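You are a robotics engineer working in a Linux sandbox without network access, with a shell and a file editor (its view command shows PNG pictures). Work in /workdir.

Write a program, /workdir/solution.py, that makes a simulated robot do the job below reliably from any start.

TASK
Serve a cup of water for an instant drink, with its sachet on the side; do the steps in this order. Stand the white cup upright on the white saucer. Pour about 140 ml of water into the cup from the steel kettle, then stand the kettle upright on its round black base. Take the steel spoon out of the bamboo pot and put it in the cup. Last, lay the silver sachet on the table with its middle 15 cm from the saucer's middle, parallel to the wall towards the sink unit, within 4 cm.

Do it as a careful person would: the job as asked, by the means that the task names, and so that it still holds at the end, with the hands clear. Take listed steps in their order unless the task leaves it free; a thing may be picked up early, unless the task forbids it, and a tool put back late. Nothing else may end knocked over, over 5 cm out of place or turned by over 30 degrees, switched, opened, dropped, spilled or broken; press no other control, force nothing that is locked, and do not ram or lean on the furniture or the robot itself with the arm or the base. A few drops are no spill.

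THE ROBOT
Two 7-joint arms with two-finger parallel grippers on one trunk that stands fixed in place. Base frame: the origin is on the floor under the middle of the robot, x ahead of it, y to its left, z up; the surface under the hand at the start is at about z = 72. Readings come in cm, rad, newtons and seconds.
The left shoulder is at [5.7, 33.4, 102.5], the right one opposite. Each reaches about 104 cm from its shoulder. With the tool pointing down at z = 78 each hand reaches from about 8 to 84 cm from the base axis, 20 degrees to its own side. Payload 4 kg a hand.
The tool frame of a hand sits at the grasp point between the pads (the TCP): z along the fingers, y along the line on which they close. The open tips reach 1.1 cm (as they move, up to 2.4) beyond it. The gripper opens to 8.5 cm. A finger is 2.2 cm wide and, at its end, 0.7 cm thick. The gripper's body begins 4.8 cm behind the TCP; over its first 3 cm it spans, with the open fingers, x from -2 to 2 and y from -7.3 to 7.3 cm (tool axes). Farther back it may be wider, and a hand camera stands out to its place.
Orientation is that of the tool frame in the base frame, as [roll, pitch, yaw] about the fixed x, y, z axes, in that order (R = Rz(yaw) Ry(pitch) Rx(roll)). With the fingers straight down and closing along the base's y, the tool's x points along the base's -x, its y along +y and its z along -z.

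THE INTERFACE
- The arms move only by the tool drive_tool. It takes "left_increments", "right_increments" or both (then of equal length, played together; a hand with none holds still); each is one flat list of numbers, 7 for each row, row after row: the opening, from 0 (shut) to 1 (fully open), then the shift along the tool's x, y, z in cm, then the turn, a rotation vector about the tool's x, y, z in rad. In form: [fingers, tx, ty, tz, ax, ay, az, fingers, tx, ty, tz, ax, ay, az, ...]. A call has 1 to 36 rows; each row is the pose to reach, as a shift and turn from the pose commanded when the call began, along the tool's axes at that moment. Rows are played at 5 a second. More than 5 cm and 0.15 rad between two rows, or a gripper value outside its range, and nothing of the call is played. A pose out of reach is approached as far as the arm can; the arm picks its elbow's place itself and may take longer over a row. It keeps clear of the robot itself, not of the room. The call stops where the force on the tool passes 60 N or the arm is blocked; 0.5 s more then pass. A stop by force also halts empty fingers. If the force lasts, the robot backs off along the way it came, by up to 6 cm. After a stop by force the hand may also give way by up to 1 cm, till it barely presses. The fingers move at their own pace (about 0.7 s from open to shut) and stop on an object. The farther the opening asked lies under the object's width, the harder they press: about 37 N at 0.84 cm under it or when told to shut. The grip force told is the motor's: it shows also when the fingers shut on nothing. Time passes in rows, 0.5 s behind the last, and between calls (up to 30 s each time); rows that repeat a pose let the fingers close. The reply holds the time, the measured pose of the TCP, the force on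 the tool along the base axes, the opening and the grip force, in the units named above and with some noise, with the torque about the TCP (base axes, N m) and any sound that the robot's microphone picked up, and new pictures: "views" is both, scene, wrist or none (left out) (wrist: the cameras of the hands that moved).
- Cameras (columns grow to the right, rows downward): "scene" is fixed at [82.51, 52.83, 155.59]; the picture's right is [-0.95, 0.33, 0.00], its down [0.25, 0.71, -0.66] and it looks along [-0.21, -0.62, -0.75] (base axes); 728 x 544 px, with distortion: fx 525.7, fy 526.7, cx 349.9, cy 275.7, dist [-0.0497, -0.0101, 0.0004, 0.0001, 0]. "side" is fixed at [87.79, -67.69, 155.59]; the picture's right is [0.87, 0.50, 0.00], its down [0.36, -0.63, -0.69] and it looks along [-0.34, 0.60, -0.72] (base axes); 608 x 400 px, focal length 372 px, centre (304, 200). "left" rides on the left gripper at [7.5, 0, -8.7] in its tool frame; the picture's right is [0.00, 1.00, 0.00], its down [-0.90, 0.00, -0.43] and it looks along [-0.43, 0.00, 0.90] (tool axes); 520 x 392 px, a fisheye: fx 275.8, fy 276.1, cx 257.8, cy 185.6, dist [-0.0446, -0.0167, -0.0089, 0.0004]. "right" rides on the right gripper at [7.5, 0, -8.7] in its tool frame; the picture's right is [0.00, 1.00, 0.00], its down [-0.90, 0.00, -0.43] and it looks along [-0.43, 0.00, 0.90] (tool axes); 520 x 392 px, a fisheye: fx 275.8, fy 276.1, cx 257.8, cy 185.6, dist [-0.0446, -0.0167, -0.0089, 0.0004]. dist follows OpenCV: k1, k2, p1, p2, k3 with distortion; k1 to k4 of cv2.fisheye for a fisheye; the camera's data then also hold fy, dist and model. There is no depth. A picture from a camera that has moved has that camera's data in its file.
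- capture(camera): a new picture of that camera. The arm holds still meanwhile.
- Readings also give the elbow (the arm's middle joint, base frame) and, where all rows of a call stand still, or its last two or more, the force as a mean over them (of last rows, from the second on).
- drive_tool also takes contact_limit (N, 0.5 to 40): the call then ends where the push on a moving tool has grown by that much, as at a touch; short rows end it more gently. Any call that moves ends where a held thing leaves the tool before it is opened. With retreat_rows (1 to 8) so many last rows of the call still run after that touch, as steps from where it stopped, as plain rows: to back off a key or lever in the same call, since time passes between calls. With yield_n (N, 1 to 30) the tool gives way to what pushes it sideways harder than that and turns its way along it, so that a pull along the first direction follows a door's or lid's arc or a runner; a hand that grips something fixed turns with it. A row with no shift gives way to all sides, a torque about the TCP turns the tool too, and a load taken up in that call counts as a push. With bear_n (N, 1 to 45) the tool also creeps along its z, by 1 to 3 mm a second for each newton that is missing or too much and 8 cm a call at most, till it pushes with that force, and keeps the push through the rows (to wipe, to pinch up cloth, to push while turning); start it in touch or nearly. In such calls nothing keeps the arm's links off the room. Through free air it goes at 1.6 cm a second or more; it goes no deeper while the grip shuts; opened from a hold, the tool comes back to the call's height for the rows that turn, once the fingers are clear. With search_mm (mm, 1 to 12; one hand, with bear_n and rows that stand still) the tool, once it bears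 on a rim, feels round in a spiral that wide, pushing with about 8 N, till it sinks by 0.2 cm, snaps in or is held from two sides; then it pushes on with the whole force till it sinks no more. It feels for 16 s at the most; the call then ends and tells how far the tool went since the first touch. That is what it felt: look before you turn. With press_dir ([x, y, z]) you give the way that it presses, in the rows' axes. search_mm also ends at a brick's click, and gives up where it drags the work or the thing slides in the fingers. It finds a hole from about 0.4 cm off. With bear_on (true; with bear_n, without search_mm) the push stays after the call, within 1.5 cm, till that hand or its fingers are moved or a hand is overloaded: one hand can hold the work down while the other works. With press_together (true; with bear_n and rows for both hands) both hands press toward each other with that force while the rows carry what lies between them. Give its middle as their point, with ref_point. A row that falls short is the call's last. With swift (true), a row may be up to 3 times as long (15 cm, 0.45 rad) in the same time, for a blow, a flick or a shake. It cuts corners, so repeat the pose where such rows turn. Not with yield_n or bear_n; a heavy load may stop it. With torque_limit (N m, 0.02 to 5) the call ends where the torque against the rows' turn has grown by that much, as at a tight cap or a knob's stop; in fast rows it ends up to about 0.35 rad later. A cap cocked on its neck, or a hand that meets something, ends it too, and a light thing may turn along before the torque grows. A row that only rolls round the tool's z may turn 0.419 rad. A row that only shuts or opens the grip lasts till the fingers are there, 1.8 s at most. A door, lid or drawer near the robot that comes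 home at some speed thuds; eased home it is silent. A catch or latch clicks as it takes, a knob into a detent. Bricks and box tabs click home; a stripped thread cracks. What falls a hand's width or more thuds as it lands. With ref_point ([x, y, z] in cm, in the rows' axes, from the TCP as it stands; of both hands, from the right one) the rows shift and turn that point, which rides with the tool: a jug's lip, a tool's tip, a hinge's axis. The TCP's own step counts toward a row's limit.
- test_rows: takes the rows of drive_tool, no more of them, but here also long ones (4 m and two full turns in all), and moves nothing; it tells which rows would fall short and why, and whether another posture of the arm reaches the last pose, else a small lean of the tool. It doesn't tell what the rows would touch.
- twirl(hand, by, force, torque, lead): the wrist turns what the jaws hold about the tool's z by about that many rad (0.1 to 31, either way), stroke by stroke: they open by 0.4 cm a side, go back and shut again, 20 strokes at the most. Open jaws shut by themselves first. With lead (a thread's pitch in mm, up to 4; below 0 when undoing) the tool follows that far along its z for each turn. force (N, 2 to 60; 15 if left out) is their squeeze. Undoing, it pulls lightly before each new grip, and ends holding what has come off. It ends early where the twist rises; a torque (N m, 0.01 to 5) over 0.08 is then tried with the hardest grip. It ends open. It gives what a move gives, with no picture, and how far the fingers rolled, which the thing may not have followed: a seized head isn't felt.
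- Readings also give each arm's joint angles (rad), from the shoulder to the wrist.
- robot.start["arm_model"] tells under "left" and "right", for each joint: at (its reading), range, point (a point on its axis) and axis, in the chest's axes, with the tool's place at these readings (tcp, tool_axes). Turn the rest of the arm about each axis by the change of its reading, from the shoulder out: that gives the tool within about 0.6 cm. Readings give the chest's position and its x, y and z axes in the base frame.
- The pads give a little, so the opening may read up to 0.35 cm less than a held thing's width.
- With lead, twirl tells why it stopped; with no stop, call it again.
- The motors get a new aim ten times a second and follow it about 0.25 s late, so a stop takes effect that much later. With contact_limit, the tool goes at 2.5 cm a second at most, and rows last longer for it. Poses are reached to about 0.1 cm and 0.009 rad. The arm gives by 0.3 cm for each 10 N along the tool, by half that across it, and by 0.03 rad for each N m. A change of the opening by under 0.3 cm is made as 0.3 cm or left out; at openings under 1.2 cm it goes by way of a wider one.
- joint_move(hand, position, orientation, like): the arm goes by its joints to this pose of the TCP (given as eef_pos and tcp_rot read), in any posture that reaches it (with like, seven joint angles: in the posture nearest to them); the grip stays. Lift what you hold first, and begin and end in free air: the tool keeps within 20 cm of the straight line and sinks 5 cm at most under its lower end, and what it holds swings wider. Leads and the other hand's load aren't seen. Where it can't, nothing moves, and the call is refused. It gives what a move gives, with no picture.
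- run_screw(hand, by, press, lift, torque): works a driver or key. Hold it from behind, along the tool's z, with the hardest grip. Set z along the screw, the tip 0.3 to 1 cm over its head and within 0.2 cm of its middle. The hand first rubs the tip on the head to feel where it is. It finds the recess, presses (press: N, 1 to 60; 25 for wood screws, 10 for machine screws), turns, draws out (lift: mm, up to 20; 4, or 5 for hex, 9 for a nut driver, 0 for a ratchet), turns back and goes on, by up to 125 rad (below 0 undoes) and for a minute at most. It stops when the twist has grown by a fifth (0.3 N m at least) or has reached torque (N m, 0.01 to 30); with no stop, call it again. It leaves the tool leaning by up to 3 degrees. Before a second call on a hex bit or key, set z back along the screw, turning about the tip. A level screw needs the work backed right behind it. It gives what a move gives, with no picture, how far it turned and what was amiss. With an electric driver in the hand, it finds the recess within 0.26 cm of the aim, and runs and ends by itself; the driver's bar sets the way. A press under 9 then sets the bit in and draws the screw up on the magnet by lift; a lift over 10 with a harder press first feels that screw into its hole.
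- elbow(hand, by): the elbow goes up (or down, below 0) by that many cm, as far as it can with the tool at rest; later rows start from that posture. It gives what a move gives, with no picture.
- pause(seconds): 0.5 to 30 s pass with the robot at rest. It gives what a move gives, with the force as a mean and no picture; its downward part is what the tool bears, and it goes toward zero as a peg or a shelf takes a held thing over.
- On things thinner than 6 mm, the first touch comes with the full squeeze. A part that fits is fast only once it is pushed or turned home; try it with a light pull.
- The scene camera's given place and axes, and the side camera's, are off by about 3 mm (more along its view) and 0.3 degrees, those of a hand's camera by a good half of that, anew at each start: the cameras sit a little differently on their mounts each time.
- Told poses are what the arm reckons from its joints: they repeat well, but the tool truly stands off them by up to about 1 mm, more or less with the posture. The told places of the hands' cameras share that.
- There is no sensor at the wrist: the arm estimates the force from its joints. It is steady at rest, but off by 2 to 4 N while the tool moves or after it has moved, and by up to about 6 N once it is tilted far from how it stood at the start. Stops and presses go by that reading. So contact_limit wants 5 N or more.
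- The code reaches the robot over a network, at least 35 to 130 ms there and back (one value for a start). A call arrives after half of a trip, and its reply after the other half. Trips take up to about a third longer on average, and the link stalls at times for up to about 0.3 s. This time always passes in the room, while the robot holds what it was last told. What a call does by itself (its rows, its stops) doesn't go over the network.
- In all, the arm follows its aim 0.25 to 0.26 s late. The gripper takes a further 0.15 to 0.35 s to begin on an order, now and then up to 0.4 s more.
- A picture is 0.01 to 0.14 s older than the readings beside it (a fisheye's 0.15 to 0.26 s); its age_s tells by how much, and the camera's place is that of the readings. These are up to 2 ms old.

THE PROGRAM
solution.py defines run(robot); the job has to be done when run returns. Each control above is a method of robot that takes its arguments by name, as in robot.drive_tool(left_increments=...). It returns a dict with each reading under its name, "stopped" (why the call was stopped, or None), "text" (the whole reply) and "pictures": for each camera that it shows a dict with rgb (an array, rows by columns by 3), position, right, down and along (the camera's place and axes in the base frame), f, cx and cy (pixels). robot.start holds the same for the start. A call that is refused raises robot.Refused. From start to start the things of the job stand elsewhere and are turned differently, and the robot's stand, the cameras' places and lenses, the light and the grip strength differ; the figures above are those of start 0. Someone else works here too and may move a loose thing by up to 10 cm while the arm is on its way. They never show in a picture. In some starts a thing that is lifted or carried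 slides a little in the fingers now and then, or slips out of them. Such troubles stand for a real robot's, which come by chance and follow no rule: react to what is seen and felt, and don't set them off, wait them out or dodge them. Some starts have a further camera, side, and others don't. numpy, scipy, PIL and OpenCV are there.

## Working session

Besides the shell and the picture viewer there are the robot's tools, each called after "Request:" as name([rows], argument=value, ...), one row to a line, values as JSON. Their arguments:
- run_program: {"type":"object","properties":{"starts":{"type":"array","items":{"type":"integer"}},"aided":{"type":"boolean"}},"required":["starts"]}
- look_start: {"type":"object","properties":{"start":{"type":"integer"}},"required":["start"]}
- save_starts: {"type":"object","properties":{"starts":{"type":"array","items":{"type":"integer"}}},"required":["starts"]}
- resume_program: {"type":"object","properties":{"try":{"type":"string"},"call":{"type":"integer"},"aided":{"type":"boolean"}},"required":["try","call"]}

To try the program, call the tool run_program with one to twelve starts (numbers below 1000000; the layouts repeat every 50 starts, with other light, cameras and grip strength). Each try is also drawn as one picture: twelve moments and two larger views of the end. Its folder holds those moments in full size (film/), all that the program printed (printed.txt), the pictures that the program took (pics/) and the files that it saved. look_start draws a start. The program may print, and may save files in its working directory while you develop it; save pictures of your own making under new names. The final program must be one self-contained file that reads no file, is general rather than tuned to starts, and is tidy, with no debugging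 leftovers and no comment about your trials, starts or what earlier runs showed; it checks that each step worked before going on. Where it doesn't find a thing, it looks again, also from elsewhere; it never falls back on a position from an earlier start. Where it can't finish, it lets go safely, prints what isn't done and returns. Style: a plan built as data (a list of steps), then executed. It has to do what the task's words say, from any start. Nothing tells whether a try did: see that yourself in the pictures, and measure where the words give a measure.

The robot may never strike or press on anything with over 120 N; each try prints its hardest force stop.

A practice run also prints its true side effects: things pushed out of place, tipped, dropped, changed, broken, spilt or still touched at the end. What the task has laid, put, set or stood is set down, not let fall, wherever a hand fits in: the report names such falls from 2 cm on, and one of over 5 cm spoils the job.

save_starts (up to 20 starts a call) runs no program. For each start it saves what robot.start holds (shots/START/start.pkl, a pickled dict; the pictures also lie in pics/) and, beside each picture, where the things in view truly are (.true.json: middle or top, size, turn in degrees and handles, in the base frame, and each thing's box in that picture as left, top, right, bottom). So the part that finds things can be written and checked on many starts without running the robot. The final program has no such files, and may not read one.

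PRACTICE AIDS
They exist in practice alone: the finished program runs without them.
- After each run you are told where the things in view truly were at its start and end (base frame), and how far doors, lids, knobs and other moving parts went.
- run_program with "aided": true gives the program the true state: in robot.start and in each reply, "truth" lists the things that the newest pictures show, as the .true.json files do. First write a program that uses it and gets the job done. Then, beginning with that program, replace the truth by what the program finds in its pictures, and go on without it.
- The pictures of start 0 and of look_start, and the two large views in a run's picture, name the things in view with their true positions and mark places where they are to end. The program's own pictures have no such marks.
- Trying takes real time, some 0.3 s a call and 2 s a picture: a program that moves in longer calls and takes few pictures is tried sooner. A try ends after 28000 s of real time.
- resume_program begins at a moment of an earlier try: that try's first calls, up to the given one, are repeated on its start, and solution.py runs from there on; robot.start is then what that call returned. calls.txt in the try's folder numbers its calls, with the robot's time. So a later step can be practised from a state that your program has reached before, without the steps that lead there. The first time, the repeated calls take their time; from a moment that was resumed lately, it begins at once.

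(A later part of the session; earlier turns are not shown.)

```bash
cd /workdir && cat src/a_geometry.py src/b_arms.py
```

```text
"""Serve a cup of water on its saucer, with a spoon in it and a drink sachet beside it.

Lengths are in cm and angles in rad. A pose is a pair (place, rotation matrix) in the base frame.
"""
from collections import namedtuple

import cv2
import numpy as np
from scipy.optimize import least_squares
from scipy.spatial.transform import Rotation

TABLE = 72.0
UP = np.array([0.0, 0.0, 1.0])
DEG = np.pi / 180


class Trouble(Exception):
    """A step could not go on as planned."""


# ---------------------------------------------------------------- geometry

def unit(v):
    return np.asarray(v, float) / np.linalg.norm(v)


def toward(heading):
    return np.array([np.cos(heading), np.sin(heading), 0.0])


def heading_of(v):
    return np.arctan2(v[1], v[0])


def wrap(angle):
    return (angle + np.pi) % (2 * np.pi) - np.pi


def apart(a, b):
    return np.hypot(a[0] - b[0], a[1] - b[1])


def turn(vector):
    return Rotation.from_rotvec(vector).as_matrix()


def turn_vector(matrix):
    return Rotation.from_matrix(matrix).as_rotvec()


def frame(z, x):
    """The rotation with this z axis, and its x axis as near to x as it can be."""
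    z = unit(z)
    x = unit(x - np.dot(x, z) * z)
    return np.column_stack([x, np.cross(z, x), z])


def compose(a, b):
    return a[0] + a[1] @ b[0], a[1] @ b[1]


def inverse(pose):
    return -pose[1].T @ pose[0], pose[1].T


def raised(pose, height):
    return pose[0] + height * UP, pose[1]


def backed(pose, length):
    return pose[0] - length * pose[1][:, 2], pose[1]


def steps_between(a, b, shift, angle):
    return max(1, int(np.ceil(max(np.linalg.norm(b[0] - a[0]) / shift,
                                  np.linalg.norm(turn_vector(a[1].T @ b[1])) / angle) - 1e-6)))


def between(a, b, count):
    """Even steps from pose a, which is left out, to pose b."""
    parts = np.arange(1, count + 1)[:, None] / count
    return list(zip(a[0] + parts * (b[0] - a[0]), a[1] @ turn(parts * turn_vector(a[1].T @ b[1]))))


# ---------------------------------------------------------------- arms

OPEN = 8.5
CAMERA = (np.array([7.5, 0.0, -8.7]), frame([-0.43, 0.0, 0.903], np.array([1.0, 0.0, 0.0])))
# Balls (x, y, z, radius) round the gripper's body, its camera and the wrist, in the tool frame.
WRIST_BALLS = np.array([[0, 0, -7.5, 2.9], [0, 0, -11.5, 4.3], [0, 0, -16, 4.7], [0, 0, -21, 4.7],
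                        [0, 0, -26, 4.9], [0, 0, -31, 5.3], [7.3, 0, -10.2, 2.7], [-5, 0, -11, 2.5],
                        [6, 2.2, -17.5, 2.6], [6, -2.2, -17.5, 2.6]])
# Upright cylinders (x, y, radius, top) round the robot's own stand.
STAND = [(0, 0, 4, 200), (6, 33, 5.5, 108), (6, -33, 5.5, 108)] + [(4, y, 13, 74) for y in range(-36, 37, 9)]
SHELF = (23, 133)  # how far the wall shelf stands out, and the height of its underside
HOME = np.array([-1.0, 0.4, -0.9, 1.55, 0.35, 1.4, 1.3])  # joint angles with the hand high and to its own side

Way = namedtuple('Way', 'cost poses label', defaults=[None])


def fingertip(opening):
    """How far the fingers' ends reach beyond the TCP."""
    return 2.35 - 1.25 * (opening / OPEN) ** 2.5


def finger_balls(opening):
    half = opening / 2
    side = [[0, half + 0.4, 0.6, 1.2], [0, half + 0.8, -1.5, 1.4], [0, half + 1.4, -3.8, 1.7],
            [0, 3.6 + 0.35 * half, -6.5, 2.1]]
    return np.vstack([side, np.multiply(side, [1, -1, 1, 1])])


def gap_to(posts, centres, radii):
    """The least gap between upright cylinders (x, y, radius, top) and each set of balls."""
    x, y, radius, top = np.array(posts, float).T
    side, above = np.hypot(centres[..., :1] - x, centres[..., 1:2] - y) - radius, centres[..., 2:] - top
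    gap = np.hypot(np.maximum(side, 0), np.maximum(above, 0)) + np.minimum(np.maximum(side, above), 0)
    return (gap - radii[:, None]).min((1, 2))


class Chain:
    """Kinematics of one arm, for many postures at once."""

    def __init__(self, start, name):
        model, chest = start['arm_model'][name], np.array(start['chest position'])
        self.zero = np.array(model['at'])
        self.points = np.array(model['point']) + chest
        self.axes = np.array([unit(axis) for axis in model['axis']])
        self.tcp = np.array(model['tcp']) + chest
        self.tool = Rotation.from_matrix(np.transpose(model['tool_axes'])).as_matrix()
        self.low, self.high = np.array(model['range']).T
        self.low[[1, 3, 5]] = -0.6, 0.25, 0.2  # keep away from a straight elbow and a straight wrist

    def forward(self, q):
        """Tool places and rotations, and the joints' points and axes."""
        rot, shift = np.tile(np.eye(3), (len(q), 1, 1)), np.zeros((len(q), 3))
        points, axes = np.empty((len(q), 7, 3)), np.empty((len(q), 7, 3))
        for i in range(7):
            points[:, i], axes[:, i] = rot @ self.points[i] + shift, rot @ self.axes[i]
            rot = rot @ turn(np.outer(q[:, i] - self.zero[i], self.axes[i]))
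            shift = points[:, i] - rot @ self.points[i]
        return rot @ self.tcp + shift, rot @ self.tool, points, axes

    def approach(self, q, place, rot, rounds):
        """Least-motion steps toward a pose, as the arm's controller takes them; also the miss in cm."""
        for left in range(rounds, -1, -1):
            at, facing, points, axes = self.forward(q)
            error = np.hstack([(place - at) / 100, turn_vector(rot @ facing.transpose(0, 2, 1))])
            if not left:
                return q, np.linalg.norm(error * [100, 100, 100, 30, 30, 30], axis=1)
            jac = np.concatenate([np.cross(axes, at[:, None] - points) / 100, axes], 2)
            for _ in range(2):
                gram = jac.transpose(0, 2, 1) @ jac + 2e-4 * np.eye(6)
                step = (jac @ np.linalg.solve(gram, error[..., None]))[..., 0]
                jac[((q <= self.low) & (step < 0)) | ((q >= self.high) & (step > 0))] = 0
            q = np.clip(q + step / np.maximum(1, np.abs(step).max(1, keepdims=True) / 0.4), self.low, self.high)

    def balls(self, q, on_tool):
        """Centres and radii of balls round the arm (the upper arm's come first) and round on_tool."""
        at, facing, points, _ = self.forward(q)
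        parts = np.linspace(0, 1, 5)[None, :, None]
        shoulder, elbow, wrist = (points[:, i, None] for i in (1, 3, 5))
        links = [(shoulder + parts * (elbow - shoulder))[:, 2:], (elbow + parts * (wrist - elbow))[:, 1:4]]
        tool = at[:, None] + on_tool[:, :3] @ facing.transpose(0, 2, 1)
        return np.concatenate(links + [tool], 1), np.r_[[5.5] * 3, [5.0] * 3, on_tool[:, 3]]


class Hand:
    """One arm with its gripper and camera: plans ways through the room and drives along them."""

    def __init__(self, robot, name, readings, room):
        self.robot, self.name, self.readings, self.room = robot, name, readings, room
        self.chain = Chain(robot.start, name)
        self.random = np.random.default_rng(0)
        self.other = None
        self.load = np.zeros((0, 4))
        self.asked = OPEN
        self.aim = self.pose

    def read(self, what):
        return np.array(self.readings[f'{self.name}_{what}'], float)

    @property
    def pose(self):
        return self.read('eef_pos'), Rotation.from_euler('xyz', self.read('tcp_rot')).as_matrix()

    @property
    def joints(self):
        return self.read('joint angles')

    @property
    def opening(self):
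        return float(self.read('opening'))

    def call(self, control, **arguments):
        reply = getattr(self.robot, control)(**arguments)
        self.readings.update(reply)
        return reply

    def look(self):
        return Picture(self.call('capture', camera=self.name)['pictures'][self.name], self.pose, self.opening)

    def wait(self, seconds):
        self.call('pause', seconds=float(seconds))

    # planning

    def clearance(self, q, near=(), taken=None, opening=OPEN, load=None):
        """The least gap to the room and the rest of the robot.

        Fingers and load may touch the things named in near, and the thing named by taken is left out.
        """
        load = self.load if load is None else load
        centres, radii = self.chain.balls(q, np.vstack([WRIST_BALLS, finger_balls(opening), load]))
        body = 6 + len(WRIST_BALLS)
        gaps = [gap_to(STAND, centres[:, 3:], radii[3:]) - 1, self.room.gap(centres, radii, (taken, *near)),
                self.room.gap(centres[:, :body], radii[:body], [taken]),
                (centres[..., 2] - radii)[:, :body if near or taken else None].min(1) - self.room.floor]
        theirs, sizes = self.other.chain.balls(self.other.joints[None],
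                                               np.vstack([WRIST_BALLS, finger_balls(OPEN), self.other.load]))
        squares = (centres ** 2).sum(2)[..., None] + (theirs[0] ** 2).sum(1) - 2 * centres @ theirs[0].T
        gaps.append((np.sqrt(np.maximum(squares, 0)) - radii[:, None] - sizes).min((1, 2)) - 3)
        return np.min(gaps, 0)

    def rate(self, q, paths, **room):
        """Follow paths (as many poses each) from the postures q: the cost of each, infinite if it can't be done."""
        counts = [max(steps_between(path[i], path[i + 1], 6, 0.25) for path in paths) for i in range(len(paths[0]) - 1)]
        fine = [[path[0]] + [pose for i, n in enumerate(counts) for pose in between(path[i], path[i + 1], n)]
                for path in paths]
        each = len(q) // len(paths)
        miss, gap, margin = np.zeros(len(q)), np.full(len(q), np.inf), np.full(len(q), np.inf)
        for poses in zip(*fine):
            place, rot = (np.repeat(part, each, 0) for part in zip(*poses))
            q, error = self.chain.approach(q, place, rot, 3)
            miss, gap = np.maximum(miss, error), np.minimum(gap, self.clearance(q, **room))
            margin = np.minimum(margin, np.minimum(q - self.chain.low, self.chain.high - q).min(1))
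        cost = 0.5 * np.maximum(0, 3 - gap) ** 2 + 25 * np.maximum(0, 0.3 - margin) ** 2
        return np.where((miss < 0.3) & (gap > 0.2), cost, np.inf)

    def rank(self, ways, **room):
        """Triples (cost, way, first posture) of the ways that the arm can follow, the best first."""
        ways = [way for way in ways if np.isfinite(way.cost)]
        if not ways:
            return []
        tries = max(6, 240 // len(ways))
        seeds = self.random.uniform([-1.6, 0.1, -2.0, 0.8, -1, 0.8, -2.7], [0.6, 1.8, 0.6, 2.0, 1, 1.8, 2.7], (len(ways), tries, 7))
        seeds[:, 0] = self.joints
        place, rot = (np.repeat(part, tries, 0) for part in zip(*(way.poses[0] for way in ways)))
        q = self.chain.approach(np.clip(seeds.reshape(-1, 7), self.chain.low, self.chain.high), place, rot, 25)[0]
        cost = self.rate(q, [way.poses for way in ways], **room) + np.repeat([way.cost for way in ways], tries)
        cost += 0.25 * np.linalg.norm(q - self.joints, axis=1)
        return [(cost[i], ways[i // tries], q[i]) for i in np.argsort(cost) if np.isfinite(cost[i])]

    def route(self, goal):
        """Postures that lead to the goal along clear straight lines in joint space, or None."""
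        start = self.joints
        need = min(2.0, self.clearance(np.array([start, goal])).min() - 0.3)
        parts = np.linspace(0, 1, 16)[:, None]
        spread = self.random.normal(0, 1, (150, 7)) * self.random.uniform(0.1, 0.7, (150, 1))
        vias = np.clip((start + goal) / 2 + spread, self.chain.low + 0.1, self.chain.high - 0.1)
        vias = sorted(vias, key=lambda via: np.linalg.norm(via - start) + np.linalg.norm(goal - via))
        for via in [(start + goal) / 2] + vias:
            line = np.vstack([start + parts * (via - start), via + parts * (goal - via)])
            if self.clearance(line).min() > need:
                return [via, goal]
        return None

    def begin(self, ways, **room):
        """Go by the joints to the first pose of the best way, and return that way."""
        for _, way, q in self.rank(ways, **room)[:6]:
            route = self.route(q)
            if route:
                self.travel(route)
                self.follow([way.poses[0]])
                return way
        raise Trouble(f'the {self.name} arm finds no clear way')

    def choose(self, ways, **room):
        """The best of the ways that lead on from the present pose."""
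        costs = self.rate(np.tile(self.joints, (len(ways), 1)), [[self.aim] + way.poses for way in ways], **room)
        costs += [way.cost for way in ways]
        if not np.isfinite(costs.min()):
            raise Trouble(f'the {self.name} arm finds no clear way on')
        return ways[int(np.argmin(costs))]

    # moving

    def set_joints(self, q):
        place, rot = (part[0] for part in self.chain.forward(q[None])[:2])
        reply = self.call('joint_move', hand=self.name, position=place.tolist(), like=q.tolist(),
                          orientation=Rotation.from_matrix(rot).as_euler('xyz').tolist())
        self.aim = self.pose
        if reply['stopped']:
            raise Trouble(f'the {self.name} arm was stopped on its way')

    def travel(self, route):
        """Drive the tool along the route if the arm would keep near its postures, else move the joints themselves."""
        ends = [self.joints] + route
        line = np.vstack([np.linspace(a, b, 2 + int(np.abs(b - a).max() / 0.05))[1:] for a, b in zip(ends, route)])
        poses, kept = list(zip(*self.chain.forward(line)[:2])), [self.aim]
        for pose, then in zip(poses, poses[1:]):
            if steps_between(kept[-1], then, 4.5, 0.14) > 1:
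                kept.append(pose)
        kept = kept[1:] + poses[-1:]
        track = [self.joints[None]]
        for pose in kept:
            track.append(self.chain.approach(track[-1], *pose, 4)[0])
        track = np.vstack(track)
        if (np.abs(track[-1] - route[-1]).max() < 0.7 and np.abs(np.diff(track, axis=0)).max() < 0.4
                and self.clearance(track).min() > min(1.5, self.clearance(line).min() - 0.3)):
            self.follow(kept, 4.6, 0.145)
            route = route[-1:]
        for goal in route:
            change = np.abs(goal - self.joints).max()
            if change > 0.15:
                for q in np.linspace(self.joints, goal, 2 + int(change))[1:]:
                    self.set_joints(q)

    def drive(self, rows, **options):
        """Play rows (pose, opening) in one call. Returns why it stopped, or None."""
        to_tool, numbers = inverse(self.aim), []
        for pose, opening in rows:
            shift, rot = compose(to_tool, pose)
            numbers += [min(1.0, max(0.0, opening / OPEN)), *shift, *turn_vector(rot)]
        stopped = self.call('drive_tool', **{f'{self.name}_increments': [float(n) for n in numbers]}, **options)['stopped']
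        self.aim, self.asked = rows[-1]
        if stopped or steps_between(self.aim, self.pose, 1.2, 0.15) > 1:
            self.aim = self.pose
            return stopped or 'fell short'
        return None

    def rows(self, poses, shift, angle, opening=None):
        opening = self.asked if opening is None else opening
        return [(pose, opening) for a, b in zip([self.aim] + poses, poses)
                for pose in between(a, b, steps_between(a, b, shift, angle))]

    def follow(self, poses, shift=3.0, angle=0.1, opening=None, **options):
        """Move the tool through the poses, in steps of at most shift and angle."""
        rows = self.rows(poses, shift, angle, opening)
        for first in range(0, len(rows), 36):
            stopped = self.drive(rows[first:first + 36], **options)
            if stopped:
                raise Trouble(f'{self.name} hand: {stopped}')

    def feel(self, pose, shift=0.4, limit=6, opening=None):
        """Move gently toward the pose; True if something was touched on the way."""
        return bool(self.drive(self.rows([pose], shift, 0.04, opening)[:36], contact_limit=limit))

    def enclose(self, pose):
        """Bring the open fingers round a thing."""
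        if self.feel(pose, 0.8, 8) and np.linalg.norm(self.pose[0] - pose[0]) > 0.5:
            raise Trouble(f'the {self.name} fingers met something')

    def grip(self, opening):
        self.drive([(self.aim, opening)])

    def squeeze(self, opening, thinnest, thickest):
        self.grip(opening)
        if not thinnest < self.opening < thickest:
            raise Trouble(f'the {self.name} fingers closed to {self.opening:.1f} cm')

    def go_home(self):
        if np.abs(self.joints - HOME).max() < 0.2:
            return
        route = self.route(HOME)
        if not route:
            raise Trouble(f'the {self.name} arm finds no clear way home')
        self.travel(route)
```

```bash
cd /workdir && cat src/c_vision.py
```

```text
# ---------------------------------------------------------------- seeing

Thing = namedtuple('Thing', 'place heading', defaults=[0.0])  # the middle of its foot, and the way its x axis points
# Points in a thing's frame where a cue holds. With normals they lie on an outline, outside which it does not hold.
Part = namedtuple('Part', 'cue weight points normals', defaults=[None])

CUP_INSIDE = np.array([[1.2, 3.0], [1.5, 3.25], [2.0, 3.5], [3.0, 3.85], [4.5, 4.12], [6.0, 4.25]])  # height, radius


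def ring(centre, radii, heights, angles):
    """Points on circles about an upright axis: one row for each radius and height, one column for each angle."""
    radii, heights = np.broadcast_arrays(radii, heights)
    outward = np.stack([np.cos(angles), np.sin(angles), 0 * angles], -1)
    return centre + radii[:, None, None] * outward + heights[:, None, None] * UP


def circle(radius, height, count=24):
    outward = ring(0, [1.0], [0.0], np.arange(count) * 2 * np.pi / count)[0]
    return radius * outward + height * UP, outward


def sides(*corners, count=8, to_left=np.array([0.0, 0.0, 1.0])):
    """Points and normals along a line through the corners on a thing's left side, and along its mirror image."""
    corners = np.array(corners, float)
    at = np.linspace(0, len(corners) - 1, 2 * count + 1)[1::2]
    steps = np.diff(corners, axis=0)[at.astype(int)]
    points, normals = corners[at.astype(int)] + steps * (at % 1)[:, None], np.cross(to_left, steps)
    normals /= np.linalg.norm(normals, axis=1, keepdims=True)
    return np.vstack([points, points * [1, -1, 1]]), np.vstack([normals, normals * [1, -1, 1]])


# How each thing looks from above.
LOOKS = {
    'saucer': [Part('pale', 4, *circle(7.4, 1.8)), Part('pale', 1, circle(3.5, 1, 8)[0])],
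    'cup': [Part('pale', 4, *circle(4.8, 5.8)), Part('pale', 1, circle(2, 5, 8)[0]),
            Part('pale', 1.5, *sides([5.4, 0.6, 4.9], [7.1, 0.6, 4.9], count=3))],
    'rim': [Part('light', 1, *circle(4.68, 5.9, 48)), Part('shade', 1, *circle(4.22, 5.9, 48))],
    'kettle': [Part('black', 4, *circle(5.75, 20.3)), Part('black', 1, circle(3, 20.6, 8)[0]),
               Part('black', 2, *sides([7, 1.6, 20.6], [12.6, 1.6, 20.6], count=5)),
               Part('black', 1, *sides([-8, 0.4, 19.9], [-5.3, 2.6, 20.1], count=3))],
    'base': [Part('black', 4, *circle(9.5, 1.5)), Part('black', 1, circle(4.5, 1.6, 8)[0])],
    'pot': [Part('dark', 4, *circle(3.55, 10)), Part('dark', 1, circle(1.5, 10, 8)[0])],
    'mug': [Part('green', 1, circle(3.2, 2, 8)[0]), Part('green', 1, circle(3.2, 5, 8)[0])],
    'sachet': [Part('pale', 0.5, *circle(3.9, 0.5)), Part('pale', 1, circle(1.8, 0.8, 8)[0]),
               Part('pale', 4, *sides([-3.25, 0, 0.5], [-3.25, 4.1, 0.5], [0, 4.1, 0.5], [3.25, 4.1, 0.5],
                                      [3.25, 0, 0.5], count=12))],
    'leaning spoon': [Part('bare', 1, *sides([-2.8, 0.75, 1.0], [2.2, 0.3, 8.5])),
                      Part('grey', 1, *sides([5.2, 1.8, 12.8], [6.2, 1.4, 14.4], [6.8, 0, 15.1], count=4))],
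    'spoon': [Part('grey', 1, *sides([-8.6, 0.7, 0.4], [2.6, 0.3, 1], count=10)),
              Part('grey', 1, *sides([3.2, 0.5, 1], [4.4, 1.5, 1], [6, 1.8, 1], [7.8, 1.3, 1], [8.8, 0, 1], count=8))],
    'stirring spoon': [Part('grey', 1, *sides([7.6, 0.55, 8.4], [11.6, 0.7, 11.1]))],
}
ROUND = ('saucer', 'rim', 'base', 'pot', 'mug')


class Picture:
    """A hand camera's picture, and cues from -1 to 1 that tell the things from the wooden table."""

    def __init__(self, data, tool, opening):
        self.data = data
        self.rgb = np.asarray(data['rgb'], np.float32)
        self.eye = np.array(data['position'], float)
        self.axes = np.array([data['right'], data['down'], data['along']], float)
        self.clear = self.beside_fingers(tool, opening)
        red, green, blue = np.moveaxis(cv2.GaussianBlur(self.rgb, (0, 0), 0.8) + 5, -1, 0)
        warm, tint, light = np.log(red / blue), np.log(green / red), red + green + blue
        lit = self.clear & (light > 0.6 * np.median(light[self.clear]))
        wood = lit & (warm > np.percentile(warm[lit], 80) - 0.2)
        warm, tint, light = warm - np.median(warm[wood]), tint - np.median(tint[wood]), light / np.median(light[wood])
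        grey, bright = (-0.29 - warm) / 0.12, np.log(light / cv2.GaussianBlur(light, (0, 0), 5)) / 0.15
        cues = {'wood': np.minimum(-grey, (light - 0.3) / 0.1), 'grey': grey, 'light': bright, 'shade': -bright,
                'pale': np.minimum(np.minimum(grey, (light - 0.42) / 0.12), (0.3 - tint) / 0.08),
                'black': np.minimum(grey + 1, (0.55 - light) / 0.2), 'dark': (0.5 - light) / 0.15,
                'bare': (light - 0.2) / 0.1, 'green': np.minimum((tint - 0.35) / 0.1, (light - 0.2) / 0.1)}
        self.cues = {name: (np.clip(cue, -1, 1) * self.clear).astype(np.float32) for name, cue in cues.items()}

    def beside_fingers(self, tool, opening):
        """The pixels that show the room, not the gripper or the lens's dark corners."""
        height, width = self.rgb.shape[:2]
        half, tip = opening / 2, 2.7 - 1.3 * opening / OPEN
        side = np.array([[2, 1, -4.2], [-1.3, half - 0.4, -2], [-1.3, half - 0.4, tip], [1.5, half - 0.4, tip],
                         [1.5, half + 1.4, tip], [1.8, half + 2.6, -1.5], [2.5, 8.5, -4.5]])
        line = self.project(tool[0] + np.vstack([side[::-1] * [1, -1, 1], side]) @ tool[1].T)
        clear = cv2.circle(np.zeros((height, width), np.uint8), (width // 2, height // 2), int(0.5 * width), 1, -1)
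        return cv2.fillPoly(clear, [np.vstack([[0, height], line, [width, height]]).astype(np.int32)], 0) > 0

    def hide(self, points, cues=None):
        """Draw no conclusions from the part of the picture that these points span."""
        hull = cv2.convexHull(self.project(points).astype(np.int32))
        for name in cues or self.cues:
            cv2.fillConvexPoly(self.cues[name], hull, 0)

    def project(self, points):
        x, y, z = np.moveaxis((points - self.eye) @ self.axes.T, -1, 0)
        aside = np.hypot(x, y) + 1e-9
        angle = np.minimum(np.arctan2(aside, z), 1.35)
        scale = angle * np.polyval([*self.data['dist'][::-1], 1], angle ** 2) / aside
        return np.stack([self.data['cx'] + self.data['f'] * x * scale, self.data['cy'] + self.data['fy'] * y * scale], -1)

    def sample(self, image, points):
        """The image's values at a two-dimensional array of points; 0 outside it."""
        return cv2.remap(image, self.project(points).astype(np.float32), None, cv2.INTER_LINEAR)

    def match(self, parts, places, headings, margin):
        """How well a thing at each of these places, so turned, agrees with the picture: from -1 to 1."""
        cos, sin = np.cos(headings)[:, None], np.sin(headings)[:, None]

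        def mean(cue, points):
            x, y, z = points.T
            there = places[:, None] + np.stack([cos * x - sin * y, sin * x + cos * y, z + 0 * cos], -1)
            return self.sample(self.cues[cue], there).mean(1)

        scores = [mean(cue, points) if normals is None else
                  (mean(cue, points - margin * normals) - mean(cue, points + margin * normals)) / 2
                  for cue, _, points, normals in parts]
        return np.average(scores, 0, [part.weight for part in parts])


def agreement(pictures, parts, places, headings, margin):
    return np.sqrt(sum(np.maximum(picture.match(parts, places, headings, margin), 0) ** 2 for picture in pictures))


def spread(shifts, angles):
    x, y, angle = (part.ravel() for part in np.meshgrid(shifts, shifts, angles))
    return np.c_[x, y, 0 * x], angle


def refine(pictures, look, guess):
    """The best match close to the guess, in ever finer steps: (thing, how well it agrees)."""
    (place, heading), steps = guess, np.arange(-3, 4)
    for step, margin, angle in ((0.45, 0.6, 0.09), (0.2, 0.35, 0.04), (0.07, 0.2, 0.012)):
        shifts, angles = spread(steps * step, [0] if look in ROUND else steps * angle)
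        scores = agreement(pictures, LOOKS[look], place + shifts, heading + angles, margin)
        best = scores >= scores.max() - 0.004
        place, heading = place + shifts[best].mean(0), heading + angles[best].mean()
    return Thing(place, wrap(heading)), agreement(pictures, LOOKS[look], place[None], np.array([heading]), 0.45)[0]


def search(pictures, look, places):
    """The best match near any of these places, turned whichever way: (thing, how well it agrees)."""
    parts, turns = LOOKS[look], np.zeros(1) if look in ROUND else np.arange(24) * 15 * DEG
    if 'spoon' not in look:  # the other things' first two parts are round, which narrows the places down quickly
        places = places[np.argsort(-agreement(pictures, parts[:2], places, np.zeros(len(places)), 1.0))[:40]]
    scores = np.array([agreement(pictures, parts, places, np.full(len(places), heading), 0.9) for heading in turns])
    found = []
    for _ in range(3):
        row, column = np.unravel_index(np.argmax(scores), scores.shape)
        found.append(refine(pictures, look, Thing(places[column], turns[row])))
        scores[np.ix_(np.abs(wrap(turns - turns[row])) < 0.6, np.linalg.norm(places - places[column], axis=1) < 3)] = 0
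    return max(found, key=lambda match: match[1])


def table_span(pictures):
    """The x of the table's front edge and of the wall behind it."""
    xs, ys = np.arange(5, 135, 0.5), np.arange(-45, 40, 2.0)
    grid = np.stack(np.broadcast_arrays(xs[:, None], ys, TABLE), -1)
    wood = np.max([picture.sample(picture.cues['wood'], grid) for picture in pictures], 0)
    inside = np.cumsum((wood > 0.3).mean(1) - 0.35)
    wall = int(np.argmax(inside))
    return xs[np.argmin(inside[:wall + 1])], xs[wall]


def water_in(picture, empty, cup):
    """The millilitres in the cup, from the line round its far wall below which it has turned darker and bluer."""
    heights = np.arange(0.7, 5.9, 0.05)
    radii = np.interp(heights, *CUP_INSIDE.T)
    wall = ring(cup, radii, heights, heading_of(cup - picture.eye) + np.linspace(-1.1, 1.1, 60))
    edge = np.r_[-np.ones(6), 0, np.ones(6)][:, None] / 6

    def edges(view):
        shade = (np.log(view.sample(view.rgb, wall) + 5) @ [2.3, -0.65, -0.65]).reshape(len(heights), -1, 5).mean(2)
        return cv2.filter2D(shade, -1, edge, borderType=cv2.BORDER_REPLICATE)

    score = np.clip(edges(picture) - np.maximum(edges(empty), 0), -0.03, 0.2).mean(1)
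    line = int(np.argmax(score))
    if score[line] < 0.06:
        return 0.0
    return float(np.sum(np.pi * radii[:line] ** 2 * (heights[:line] > CUP_INSIDE[0, 0])) * 0.05)
```

```bash
cd /workdir && cat src/d_job.py
```

```text
# ---------------------------------------------------------------- the room

# Upright cylinders round each thing: (offset along its x, radius, height).
SHAPES = {'cup': [(0, 4.9, 6.2), (6.2, 1.4, 5.8)], 'saucer': [(0, 7.5, 1.9)], 'base': [(0, 9.6, 2.0)],
          'kettle': [(0, 8.3, 3), (0, 7.8, 12), (0, 6.8, 22.3), (-7, 1.6, 20.3), (8.5, 1.8, 22.3), (11, 1.8, 22.3),
                     (13.5, 1.7, 19.5)],
          'pot': [(0, 4.3, 10.2)], 'mug': [(0, 6.5, 9.8)], 'sachet': [(0, 4.8, 1.3)],
          'leaning spoon': [(5, 2.4, 16)], 'spoon': [(6, 2.8, 1.5), (-6, 2.8, 1.5)],
          'stirring spoon': [(6, 1.5, 8.5), (8.5, 1.5, 10), (11, 1.5, 12)]}
TALLEST = 24


def on_table(place, height=0.0):
    return np.array([place[0], place[1], TABLE + height])


def pose_of(thing):
    return thing.place, turn(thing.heading * UP)


class Room:
    """Where the things are believed to be. Until they are known, the floor lies above the tallest of them."""

    def __init__(self):
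        self.things = {}
        self.edge, self.wall, self.floor = 20.0, 90.0, TABLE + TALLEST

    def posts(self, name):
        place, heading = self.things[name]
        return [(*(place + out * toward(heading))[:2], radius, place[2] + top) for out, radius, top in SHAPES[name]]

    def gap(self, centres, radii, but=()):
        """The least gap from each set of balls to the wall, its shelf and the things not named in but."""
        to_wall = self.wall - centres[..., 0]
        to_shelf = np.maximum(to_wall - SHELF[0], SHELF[1] - centres[..., 2])
        gap = (np.minimum(to_wall, to_shelf) - radii).min(1)
        posts = [post for name in self.things if name not in but for post in self.posts(name)]
        return np.minimum(gap, gap_to(posts, centres, radii)) if posts else gap

    def passage(self, balls, poses, but):
        """What it costs to carry a thing made of these balls through the poses: more the nearer it passes others."""
        fine = [pose for a, b in zip(poses, poses[1:]) for pose in between(a, b, 10)]
        centres = np.array([place + balls[:, :3] @ rot.T for place, rot in fine])
        gap = min(self.gap(centres, balls[:, 3], but).min(), gap_to(STAND, centres, balls[:, 3]).min())
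        return 2 * max(0, 3 - gap) ** 2 if gap > -1 else np.inf

    def places(self, step, inset=2):
        x, y = np.meshgrid(np.arange(self.edge + inset, self.wall - inset, step), np.arange(-55, 60, step))
        return np.c_[x.ravel(), y.ravel(), np.full(x.size, TABLE)]

    def free_places(self, radius, near, count, but=()):
        """Places on the table with this much room round them, those closest to near first."""
        places = self.places(5, radius)
        places = places[(self.gap(places[:, None], np.array([radius]), but) > 0) & (np.abs(places[:, 1]) < 40)]
        return places[np.argsort(np.linalg.norm(places - near, axis=1))[:count]]

    def hide(self, picture, names):
        """Keep these things from being taken for another one. What lies on the base stays in view."""
        angles = np.arange(12) * 30 * DEG
        for name in names:
            foot = self.things[name].place[2] if 'spoon' not in name else None
            for x, y, radius, top in self.posts(name):
                points = ring(np.array([x, y, 0]), [radius + 0.3], [foot or top - 3, top], angles)
                picture.hide(points.reshape(-1, 3), ['black', 'dark', 'grey'] if name == 'base' else None)


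# ---------------------------------------------------------------- holds and views

def pinch(point, lean, flip, opening, beyond):
    """The tool's pose in a thing's frame when it closes along y on the point, with the fingers' ends beyond it.

    It comes from above with the wrist leant toward x. The camera is on that side, or on the other with flip.
    """
    rot = frame(-UP * np.cos(lean) - toward(0) * np.sin(lean), toward(np.pi * flip))
    return backed((np.array(point, float), rot), fingertip(opening) - beyond)


def viewing(eye, target, up):
    """The tool's pose when its camera sees the target from eye, clear of the fingers, with up at the picture's top."""
    return compose((eye, frame(target - eye, up) @ turn([0, -0.15, 0])), inverse(CAMERA))


def views_of(target, distance, slants=(0.0, 0.25, 0.5, 0.75)):
    """Ways to a view of the target, the cheapest from straight above."""
    return [Way(6 * slant, [viewing(target + distance * (UP * np.cos(slant) + toward(side) * np.sin(slant)),
                                    target, up * toward(side))])
            for slant in slants for side in np.arange(0, 360, 30) * DEG for up in (1, -1)]


# The kettle's frame has its origin in the middle of the foot, x toward the handle and z up.
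SPOUT, TOE = np.array([-8.3, 0.0, 19.8]), np.array([-8.0, 0.0, 0.0])
KETTLE_BALLS = np.array([[0, 0, 8.3, 7.9], [0, 0, 15, 7], [-7, 0, 19, 1.8], [10, 0, 19.5, 2.8], [13.5, 0, 14, 2]]
                        + [[*(6.0 * toward(a) + 2.2 * UP), 2.3] for a in np.arange(8) * 45 * DEG])
LANDING_TILT, CARRY_TILT, HANGING, DRY, STEEPEST = np.array([7, 15, 53, 61, 80]) * DEG
POUR_HEADINGS = np.arange(130, 271, 10) * DEG
CROOK = np.array([12.15, 0.0, 16.05])
WEDGE, PINCH, HANDLE_WIDTH = 25 * DEG, 97 * DEG, 2.4
ROLLS, ROLL_OPENINGS = np.array([32, 35, 50, 65, 80, 100]) * DEG, [OPEN, 8.0, 6.2, 5.0, 4.2, 3.5]


def kettle_pose(place, heading, tilt=0.0, point=np.zeros(3)):
    """The kettle's pose with this point of it at place, tipped toward its spout by tilt."""
    rot = turn(heading * UP) @ turn([0, -tilt, 0])
    return place - rot @ point, rot


def handle_hold(roll=WEDGE, opening=OPEN):
    """The tool's pose in the kettle's frame when it comes from the side, one finger's edge at the loop's CROOK.

    At the roll WEDGE the other finger of the wide-open hand is under the handle's lower bend: the weight wedges the
    handle between the two as in a spanner, so no squeeze is needed. At the roll PINCH the pads lie flat on the handle.
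    """
    rot = turn([0, -roll, 0]) @ frame([0, -1, 0], toward(0))
    return CROOK + rot @ [-1.1, -opening / 2, 1.9 - fingertip(opening)], rot


def lift_path(kettle, tilt=CARRY_TILT):
    """The hand's poses from above the table into the wedged hold, and on until the kettle is in the air."""
    standing, hold = pose_of(kettle), handle_hold()
    loose = np.array([13.4, hold[0][1], 11.6]), handle_hold(45 * DEG)[1]
    tipped = compose(kettle_pose(standing[0] + standing[1] @ TOE, kettle.heading, tilt, TOE), hold)
    beside = compose(standing, backed(loose, 6.5))
    return [raised(backed(beside, 3), 14), beside, compose(standing, loose), compose(standing, hold),
            tipped, raised(tipped, 11)]


def pouring(cup, heading, tilt):
    """The kettle's pose at this tilt, with its spout over the cup and its foot clear of the table."""
    early = np.clip((45 * DEG - tilt) / (30 * DEG), 0, 1)
    spout = on_table(cup + (2.5 + 4 * early) * toward(heading), max(10, SPOUT[2] * np.cos(tilt) + 2.5 + 6 * early))
    return kettle_pose(spout, heading, tilt, SPOUT)


def pour_path(cup, heading):
    """The hand's poses from the kettle's arrival at the cup to its steepest tilt."""
    wedged, pinched = handle_hold(), handle_hold(PINCH, HANDLE_WIDTH)
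    return ([compose(pouring(cup, heading, tilt), wedged) for tilt in (CARRY_TILT, 30 * DEG, HANGING)]
            + [compose(pouring(cup, heading, tilt), pinched) for tilt in (HANGING, STEEPEST)])


# The spoon's frame has its origin under its middle as it lies hollow side up, and x toward the bowl.
SPOON_BALLS = np.array([[x, 0, 0.7, 0.7] for x in (-8, -4, 0)] + [[6, 0, 0.7, 2]])
SPOON_IN_POT = np.array([1.1, 0, 8.27]), frame([0.848, 0, -0.53], UP)
SPOON_IN_CUP = np.array([4.45, 0, 6.0]), frame([-0.574, 0, 0.819], -toward(0))
CUP_BALLS = np.array([[0, 0, 4, 4.8], [6, 0, 4.5, 1.5]])
SACHET_BALLS = np.array([[0, 0, 0.5, 0.5]] + [[x, y, 0.5, 0.5] for x in (-3, 3) for y in (-3.8, 3.8)])
SACHET_WIDTH = 6.5
SAUCER_WELL, BASE_TOP = 0.5, 1.6


# ---------------------------------------------------------------- the job

WATER = 140  # ml
SACHET_ASIDE = np.array([0.0, -15.0, 0.0])  # along the wall, to the robot's right, where the sink unit is


class Job:
    """The steps of the job, and the checks that they worked."""

    def __init__(self, robot):
        self.room, readings = Room(), dict(robot.start)
        self.things = self.room.things
        self.left, self.right = (Hand(robot, name, readings, self.room) for name in ('left', 'right'))
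        self.left.other, self.right.other = self.right, self.left
        self.hold, self.stood, self.water = None, None, 0.0

    def use(self, hand):
        """The hand, once the other one is out of its way."""
        hand.other.go_home()
        return hand

    # finding things

    def overview(self, eye):
        """Pictures of the near and the far part of the table from each hand; eye is where the left camera goes."""
        pictures = []
        for hand, side in ((self.left, 1), (self.right, -1)):
            place = np.multiply(eye, [1, side, 1])
            self.use(hand).asked = OPEN
            for slant in (0.1, 0.6):
                hand.begin([Way(0, [viewing(place, place - UP + np.tan(slant) * toward(0), -toward(0))])])
                pictures.append(hand.look())
        return pictures

    def seek(self, pictures, name):
        for picture in pictures:
            self.room.hide(picture, [other for other in self.things if other != name])
        thing, score = search(pictures, name, self.room.places(1.3))
        if score > 0.45:
            self.things[name] = thing

    def survey(self):
        pictures = self.overview([46.0, 22.0, 122.0])
        self.room.edge, self.room.wall = table_span(pictures)
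        for name in ('mug', 'saucer', 'cup', 'base', 'kettle', 'pot', 'sachet'):
            self.seek(pictures, name)
        self.measure(self.right, 'kettle')
        self.room.floor = TABLE
        self.measure(self.use(self.left), 'pot')
        self.measure(self.left, 'leaning spoon', self.things['pot'])

    def sight(self, picture, name, reach=12, least=0.55):
        """Find the thing near where it is believed to be. Returns how far off that was, or infinity."""
        place, heading = self.things[name]
        top = place[2] + SHAPES[name][0][2]
        self.room.hide(picture, [other for other, thing in self.things.items() if other != name and (
            apart(thing.place, place) > 6 or 'spoon' not in name + other and thing.place[2] + SHAPES[other][0][2] > top)])
        thing, score = search([picture], name, place + spread(np.arange(-reach, reach + 0.1, min(1, reach / 2)), [0])[0])
        if score < least:
            return np.inf
        self.things[name] = thing
        return apart(thing.place, place)

    def measure(self, hand, name, guess=None):
        """Find the thing from close above. If it isn't there, look over the table again, from other places."""
        if guess:
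            self.things[name] = guess
        for eye in (None, None, [40.0, 12.0, 124.0], None, [54.0, 30.0, 120.0], None):
            if eye:
                self.things.pop(name, None)
                self.seek(self.overview(eye), name)
            if name in self.things:
                self.use(hand).asked = OPEN
                hand.begin(views_of(self.things[name].place + min(SHAPES[name][0][2], 12) * UP + 18 * UP * (name == 'kettle'), 24))
                if self.sight(hand.look(), name) < 3:
                    return self.things[name]
        raise Trouble(f'the {name} is not to be found')

    def confirm(self, hand, name):
        """A last look before the fingers go round the thing."""
        believed = self.things[name]
        if self.sight(hand.look(), name, least=0.3) > 1.2:
            raise Trouble(f'the {name} has moved')
        self.things[name] = believed

    # the cup

    def cup_to_saucer(self):
        hand = self.use(self.left)
        saucer, cup = self.measure(hand, 'saucer'), self.measure(hand, 'cup')
        ways = []
        for lift in (4, 18):
            there = pose_of(Thing(on_table(saucer.place, SAUCER_WELL), cup.heading))
            path = [pose_of(cup), raised(pose_of(cup), lift), raised(there, lift), raised(there, 10), there]
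            cost = 0.1 * lift + self.room.passage(CUP_BALLS, path, ['cup', 'saucer'])
            for side in np.arange(70, 291, 27.5) * DEG:
                for flip in (0, 1):
                    hold = compose(pose_of(Thing(np.zeros(3), side + np.pi / 2)), pinch([0, -4.45, 6], 0, flip, 0.7, 2.1))
                    ways.append(Way(cost, [compose(pose, hold) for pose in [raised(path[0], 12)] + path], hold))
        way = hand.begin(ways, near=['cup', 'saucer'], opening=3.5)
        _, take, high, over, lookout, put = way.poses
        hand.follow([raised(take, 6)])
        self.confirm(hand, 'cup')
        hand.follow([raised(take, 4)], opening=3.5)
        hand.enclose(take)
        hand.squeeze(0, 0.3, 1.4)
        hand.follow([high, over, lookout], 2.5)
        self.note('cup')
        self.things['cup'] = Thing(compose(lookout, inverse(way.label))[0], cup.heading)
        if 1.2 < self.sight(hand.look(), 'saucer', least=0.3) < np.inf:
            put = put[0] + self.things['saucer'].place - saucer.place, put[1]
        hand.follow([raised(put, 1.8)], 2.5)
        hand.feel(raised(put, -1), 0.3)
        hand.grip(3)
        hand.follow([raised(hand.aim, 3), raised(hand.aim, 12)], 2)
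        self.things['cup'] = Thing(on_table(self.things['saucer'].place, SAUCER_WELL), cup.heading)

    def find_rim(self, picture):
        """Place the cup on its saucer by its rim; False if that isn't in the picture."""
        place, heading = self.things['cup']
        rim, score = search([picture], 'rim', place + spread(np.arange(-4, 4.1, 0.5), [0])[0])
        self.things['cup'] = Thing(rim.place, heading)
        return score > 0.3

    def cup_is_on_saucer(self):
        saucer = self.measure(self.left, 'saucer')
        return self.find_rim(self.left.look()) and apart(self.things['cup'].place, saucer.place) < 0.8

    # the kettle

    def turn_kettle(self):
        """Turn the kettle where it stands, by the top of its handle, until the right hand can take it from the side."""
        hand = self.use(self.right)
        place, now = self.measure(hand, 'kettle')
        pivot = place - 1.5 * toward(now)

        def turned(by):
            return Thing(pivot + 1.5 * toward(now + by), now + by)

        goals = list(np.arange(120, 241, 10) * DEG) + [now] * int(abs(wrap(now - np.pi)) < 65 * DEG)
        ways = [Way(1.2 * abs(wrap(goal - 185 * DEG)) + 1.5 * (goal != now) + 0.3 * abs(wrap(goal - now)),
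                    lift_path(turned(wrap(goal - now))) + pour_path(self.things['cup'].place, heading), wrap(goal - now))
                for goal in goals for heading in POUR_HEADINGS[1::2]]
        ranked = hand.rank(ways, taken='kettle')
        if not ranked:
            raise Trouble('the kettle is out of reach')
        if not ranked[0][1].label:
            return
        ways = []
        for order, by in enumerate(list(dict.fromkeys(way.label for _, way, _ in ranked if way.label))[:3]):
            for lean in np.array([-20, -10, 0, 12]) * DEG:
                for flip in (0, 1):
                    hold = pinch([10.3, 0, 19.7], lean, flip, 3.3, 2.2)
                    arc = [compose(pose_of(turned(part)), hold) for part in np.linspace(0, by, 13)]
                    ways.append(Way(order + abs(lean), [backed(arc[0], 11)] + arc + [backed(arc[-1], 11)], by))
        way = hand.begin(ways, taken='kettle')
        hand.follow([backed(way.poses[1], 6)])
        self.confirm(hand, 'kettle')
        hand.follow([backed(way.poses[1], 4)], opening=6.5)
        hand.enclose(way.poses[1])
        hand.squeeze(0, 2.4, 4)
        hand.follow(way.poses[2:-1], 2, 0.08)
        hand.grip(6.5)
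        hand.follow(way.poses[-1:])
        self.things['kettle'] = turned(way.label)

    def bear(self, rows):
        """Play rows with the kettle in the hand. It rests loosely there, which the robot may take for a loss."""
        while rows:
            stopped = self.right.drive(rows[:36])
            if stopped and 'left the tool' not in stopped:
                raise Trouble(f'right hand: {stopped}')
            row = int(stopped.split('row ')[1].split()[0]) if stopped else 36
            rows = rows[min(row, max(1, len(rows) - 1)) if stopped else 36:]

    def carry(self, poses, shift, angle):
        """Move the kettle through its poses in the present hold."""
        self.bear(self.right.rows([compose(pose, self.hold) for pose in poses], shift, angle))

    def change_hold(self, kettle, to_pinch):
        """Roll the hand about the finger that the balanced kettle hangs on, from the wedge to the pinch or back."""
        rolls = np.linspace(WEDGE, PINCH, 22)
        openings = np.interp(rolls, ROLLS, ROLL_OPENINGS)
        holds = [(handle_hold(roll, opening), opening) for roll, opening in zip(rolls, openings)]
        holds += [(handle_hold(PINCH, max(opening, HANDLE_WIDTH)), opening) for opening in (3.2, 2.8, 2.4, 2, 1.6, 1.2, 0)]
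        holds = holds if to_pinch else holds[::-1]
        self.bear([(compose(kettle, hold), opening) for hold, opening in holds])
        self.hold = holds[-1][0]

    def lift_kettle(self, onward):
        """Wedge the handle and lift the kettle, in a posture from which the arm can follow one of the paths onward."""
        hand = self.use(self.right)
        self.stood = self.measure(hand, 'kettle')
        ways = [Way(0, lift_path(self.stood) + path) for path in onward]
        beside, inside, seated, tipped, lifted = hand.begin(ways, near=['base'], taken='kettle').poses[1:6]
        hand.follow([beside], opening=OPEN)
        self.note('beside')
        hand.enclose(inside)
        self.hold = handle_hold()
        self.bear(hand.rows([seated], 1, 0.04))
        self.bear(hand.rows([tipped], 0.7, 0.03))
        self.bear(hand.rows([lifted], 1.5, 0.03))
        del self.things['kettle']
        self.note('lift')

    def set_kettle_down(self, spots):
        hand, to_kettle, ways = self.right, inverse(handle_hold()), []
        for spot in spots:
            path = lift_path(spot, LANDING_TILT)[::-1]
            poses = [compose(pose, to_kettle) for pose in [hand.aim] + path[:2]]
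            ways.append(Way(self.room.passage(KETTLE_BALLS, poses, ['base', 'saucer', 'sachet']), path, spot))
        way = hand.choose(ways, near=['base', 'sachet'])
        over, tipped, seated, inside, beside, clear = way.poses
        self.bear(hand.rows([over], 2.5, 0.06))
        self.bear(hand.rows([tipped], 1, 0.03))
        self.bear(hand.rows([seated], 0.7, 0.03))
        self.note('down')
        self.things['kettle'], self.hold = way.label, None
        self.bear(hand.rows([inside, beside], 1, 0.04))
        hand.follow([clear])

    def pour(self):
        hand, cup = self.right, self.things['cup'].place
        self.lift_kettle([pour_path(cup, heading) for heading in POUR_HEADINGS[1::2]])
        tilts, lifted = [CARRY_TILT, 30 * DEG, 45 * DEG, HANGING], compose(hand.aim, inverse(self.hold))
        ways = [Way(0.5 * abs(heading - 200 * DEG) + self.room.passage(
                    KETTLE_BALLS, [lifted] + [pouring(cup, heading, tilt) for tilt in tilts + [STEEPEST]],
                    ['cup', 'saucer', 'sachet']), pour_path(cup, heading), heading) for heading in POUR_HEADINGS]
        heading = hand.choose(ways, near=['cup', 'saucer']).label

        def tilt_to(*angles, pace=0.04):
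            self.carry([pouring(cup, heading, angle) for angle in angles], 2, pace)

        tilt_to(*tilts[:2], pace=0.06)
        to_kettle = inverse(self.hold)
        hand.load = np.c_[KETTLE_BALLS[:, :3] @ to_kettle[1].T + to_kettle[0], KETTLE_BALLS[:, 3]]
        self.left.begin([Way(abs(abs(side) - 110 * DEG), [viewing(cup + 16 * toward(heading + side) + 22 * UP, cup + 4 * UP, UP)])
                         for side in np.r_[-170:-69:20, 70:171:20] * DEG])
        hand.load = np.zeros((0, 4))
        self.left.look()
        tilt_to(*tilts[2:])
        self.change_hold(pouring(cup, heading, HANGING), True)
        self.note('pinch')
        tilt, water = DRY, 0
        tilt_to(tilt, pace=0.02)
        empty = self.left.look()
        self.find_rim(empty)
        seen = self.things['cup'].place
        while water < WATER - 10 and tilt < STEEPEST:
            tilt += DEG * (0.35 if water else 0.7)
            tilt_to(tilt)
            water = max(water, water_in(self.left.look(), empty, seen))
            self.note('%.1f:%.0f' % (tilt / DEG, water), False)
        tilt_to(DRY, pace=0.05)
        hand.wait(0.7)
        self.water = water_in(self.left.look(), empty, seen)
        self.note('rest %.0f' % self.water, False)
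        tilt_to(HANGING)
        self.change_hold(pouring(cup, heading, HANGING), False)
        tilt_to(*tilts[2::-1], pace=0.05)
        self.things['cup'] = Thing(cup, self.things['cup'].heading)
        self.left.look()
        self.left.go_home()
        self.set_kettle_down([self.stood])

    def kettle_to_base(self):
        base = on_table(self.measure(self.right, 'base').place, BASE_TOP)
        spots = [Thing(base, heading) for heading in np.arange(90, 231, 10) * DEG]
        self.lift_kettle([lift_path(spot, LANDING_TILT)[::-1] for spot in spots[::2]])
        self.set_kettle_down(spots)

    def kettle_is_on_base(self):
        return apart(self.measure(self.right, 'kettle').place, self.things['base'].place) < 1.2

    # the spoon

    def spoon_from_pot(self):
        """The spoon stands bowl up. Take it by the bowl and lay it flat, so that it can be taken by the handle."""
        hand = self.use(self.left)
        pot = self.measure(hand, 'pot')
        standing = compose(pose_of(self.measure(hand, 'leaning spoon')), SPOON_IN_POT)
        ways = []
        for place in self.room.free_places(14, pot.place + [-22, 14, 0], 5):
            for heading in np.arange(0, 360, 45) * DEG:
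                lying = Thing(place, heading)
                path = [standing, raised(standing, 12), raised(pose_of(lying), 20), pose_of(lying)]
                cost = self.room.passage(SPOON_BALLS, path[1:], ['leaning spoon'])
                for lean in np.array([28, 42]) * DEG:
                    hold = pinch([6, 0, 1.1], lean, 0, 3.6, 0.9)
                    poses = [compose(pose, hold) for pose in path]
                    ways.append(Way(cost + lean, [backed(poses[0], 9)] + poses, lying))
        way = hand.begin(ways, near=['pot'], taken='leaning spoon', opening=6.5)
        _, take, out, over, put = way.poses
        self.note('pot', hand=hand)
        hand.follow([backed(take, 3)], opening=6.5)
        hand.enclose(take)
        hand.squeeze(0, 2.8, 4.2)
        del self.things['leaning spoon']
        hand.follow([out], 2)
        self.note('out', hand=hand)
        hand.follow([over, raised(put, 2.5)], 2.5)
        self.note('flat', hand=hand)
        hand.feel(put, 0.3)
        hand.grip(5.5)
        hand.follow([raised(hand.aim, 10)])
        self.things['spoon'] = way.label

    def spoon_to_cup(self):
        hand = self.use(self.left)
        self.measure(hand, 'saucer')
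        self.find_rim(hand.look())
        cup, lying = self.things['cup'], pose_of(self.measure(hand, 'spoon'))
        ways = []
        for heading in cup.heading + np.arange(45, 316, 30) * DEG:
            resting = compose(pose_of(Thing(cup.place, heading)), SPOON_IN_CUP)
            path = [lying, raised(lying, 14), raised(resting, 9), resting]
            cost = self.room.passage(SPOON_BALLS, path[1:], ['spoon', 'cup', 'saucer'])
            for lean in np.array([-20, -5]) * DEG:
                for flip in (0, 1):
                    hold = pinch([-3.5, 0, 0.25 + 1.1 * abs(np.sin(lean))], lean, flip, 1, 0)
                    poses = [compose(pose, hold) for pose in path]
                    ways.append(Way(cost, [raised(poses[0], 12)] + poses, heading))
        way = hand.begin(ways, near=['cup', 'saucer'], taken='spoon', opening=3)
        _, take, high, over, put = way.poses
        hand.follow([raised(take, 7)])
        self.confirm(hand, 'spoon')
        hand.follow([raised(take, 2)], opening=3)
        hand.enclose(take)
        hand.squeeze(0, 0.25, 1.8)
        del self.things['spoon']
        hand.follow([high, over], 2.5)
        self.note('held', hand=hand)
        hand.follow([raised(put, 3)], 2)
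        hand.feel(put, 0.4)
        self.note('in', hand=hand)
        hand.grip(2.5)
        hand.follow([backed(hand.aim, 10)], 2)
        self.things['stirring spoon'] = Thing(cup.place, way.label)

    def spoon_is_in_cup(self):
        self.left.asked = OPEN
        self.left.begin(views_of(self.things['cup'].place + 8 * UP, 28))
        return self.sight(self.left.look(), 'stirring spoon', 1, 0.4) < np.inf

    # the sachet

    def move_sachet(self, places):
        """Lay the sachet at one of the places, with whichever hand can."""
        hands = [self.right, self.left][::1 if self.things['sachet'].place[1] < 5 else -1]
        sachet = self.measure(hands[0], 'sachet')
        ways = []
        for order, place in enumerate(places):
            for by in np.array([0, -50, 50, -100, 100]) * DEG:
                lying = Thing(place, sachet.heading + by)
                for lift in (5, 18):
                    path = [pose_of(sachet), raised(pose_of(sachet), lift), raised(pose_of(lying), lift), pose_of(lying)]
                    cost = 0.3 * order + 0.1 * lift + self.room.passage(SACHET_BALLS, path[1:], ['sachet', 'base', 'saucer'])
                    if cost < 3:
                        break
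                for lean in np.array([0, -20, 20, -40, 40, -55, 55]) * DEG:
                    for flip in (0, 1):
                        hold = pinch([0, 0, 0.2 + 1.1 * abs(np.sin(lean))], lean, flip, SACHET_WIDTH, 0)
                        poses = [compose(pose, compose(pose_of(Thing(np.zeros(3), np.pi / 2)), hold)) for pose in path]
                        ways.append(Way(cost + 2 * abs(lean), [raised(poses[0], 10)] + poses + [raised(poses[-1], 10)], lying))
        room = dict(near=['base', 'saucer'], taken='sachet')
        hand = next((hand for hand in hands if self.use(hand).rank(ways, **room)), hands[0])
        way = self.use(hand).begin(ways, **room)
        _, take, high, over, put, clear = way.poses
        hand.follow([raised(take, 6)], opening=OPEN)
        self.confirm(hand, 'sachet')
        hand.follow([raised(take, 2)])
        hand.enclose(take)
        hand.squeeze(SACHET_WIDTH - 0.3, 0, 9)
        self.note('sachet', hand=hand)
        del self.things['sachet']
        hand.follow([high, over, raised(put, 1.5)], 2.5)
        self.note('sachet', hand=hand)
        hand.feel(put, 0.3)
        hand.grip(OPEN)
        hand.follow([clear])
        self.things['sachet'] = way.label
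        self.measure(hand, 'sachet')

    @property
    def sachet_place(self):
        return on_table(self.things['saucer'].place + SACHET_ASIDE)

    def clear_base(self):
        """A sachet on or by the base could not be reached once the kettle stands there: move it aside first."""
        if not self.base_is_clear():
            places = self.room.free_places(12, self.things['sachet'].place + [-20, 12, 0], 200, ['sachet'])
            taken = [(self.things['base'].place, 30), (self.sachet_place, 12), (self.things['kettle'].place, 24)]
            self.move_sachet([place for place in places if all(apart(place, at) > room for at, room in taken)][:6:2])

    def base_is_clear(self):
        return apart(self.things['sachet'].place, self.things['base'].place) > 25

    def sachet_to_place(self):
        self.move_sachet([self.sachet_place])

    def sachet_is_in_place(self):
        return apart(self.things['sachet'].place, self.sachet_place) < 2
```

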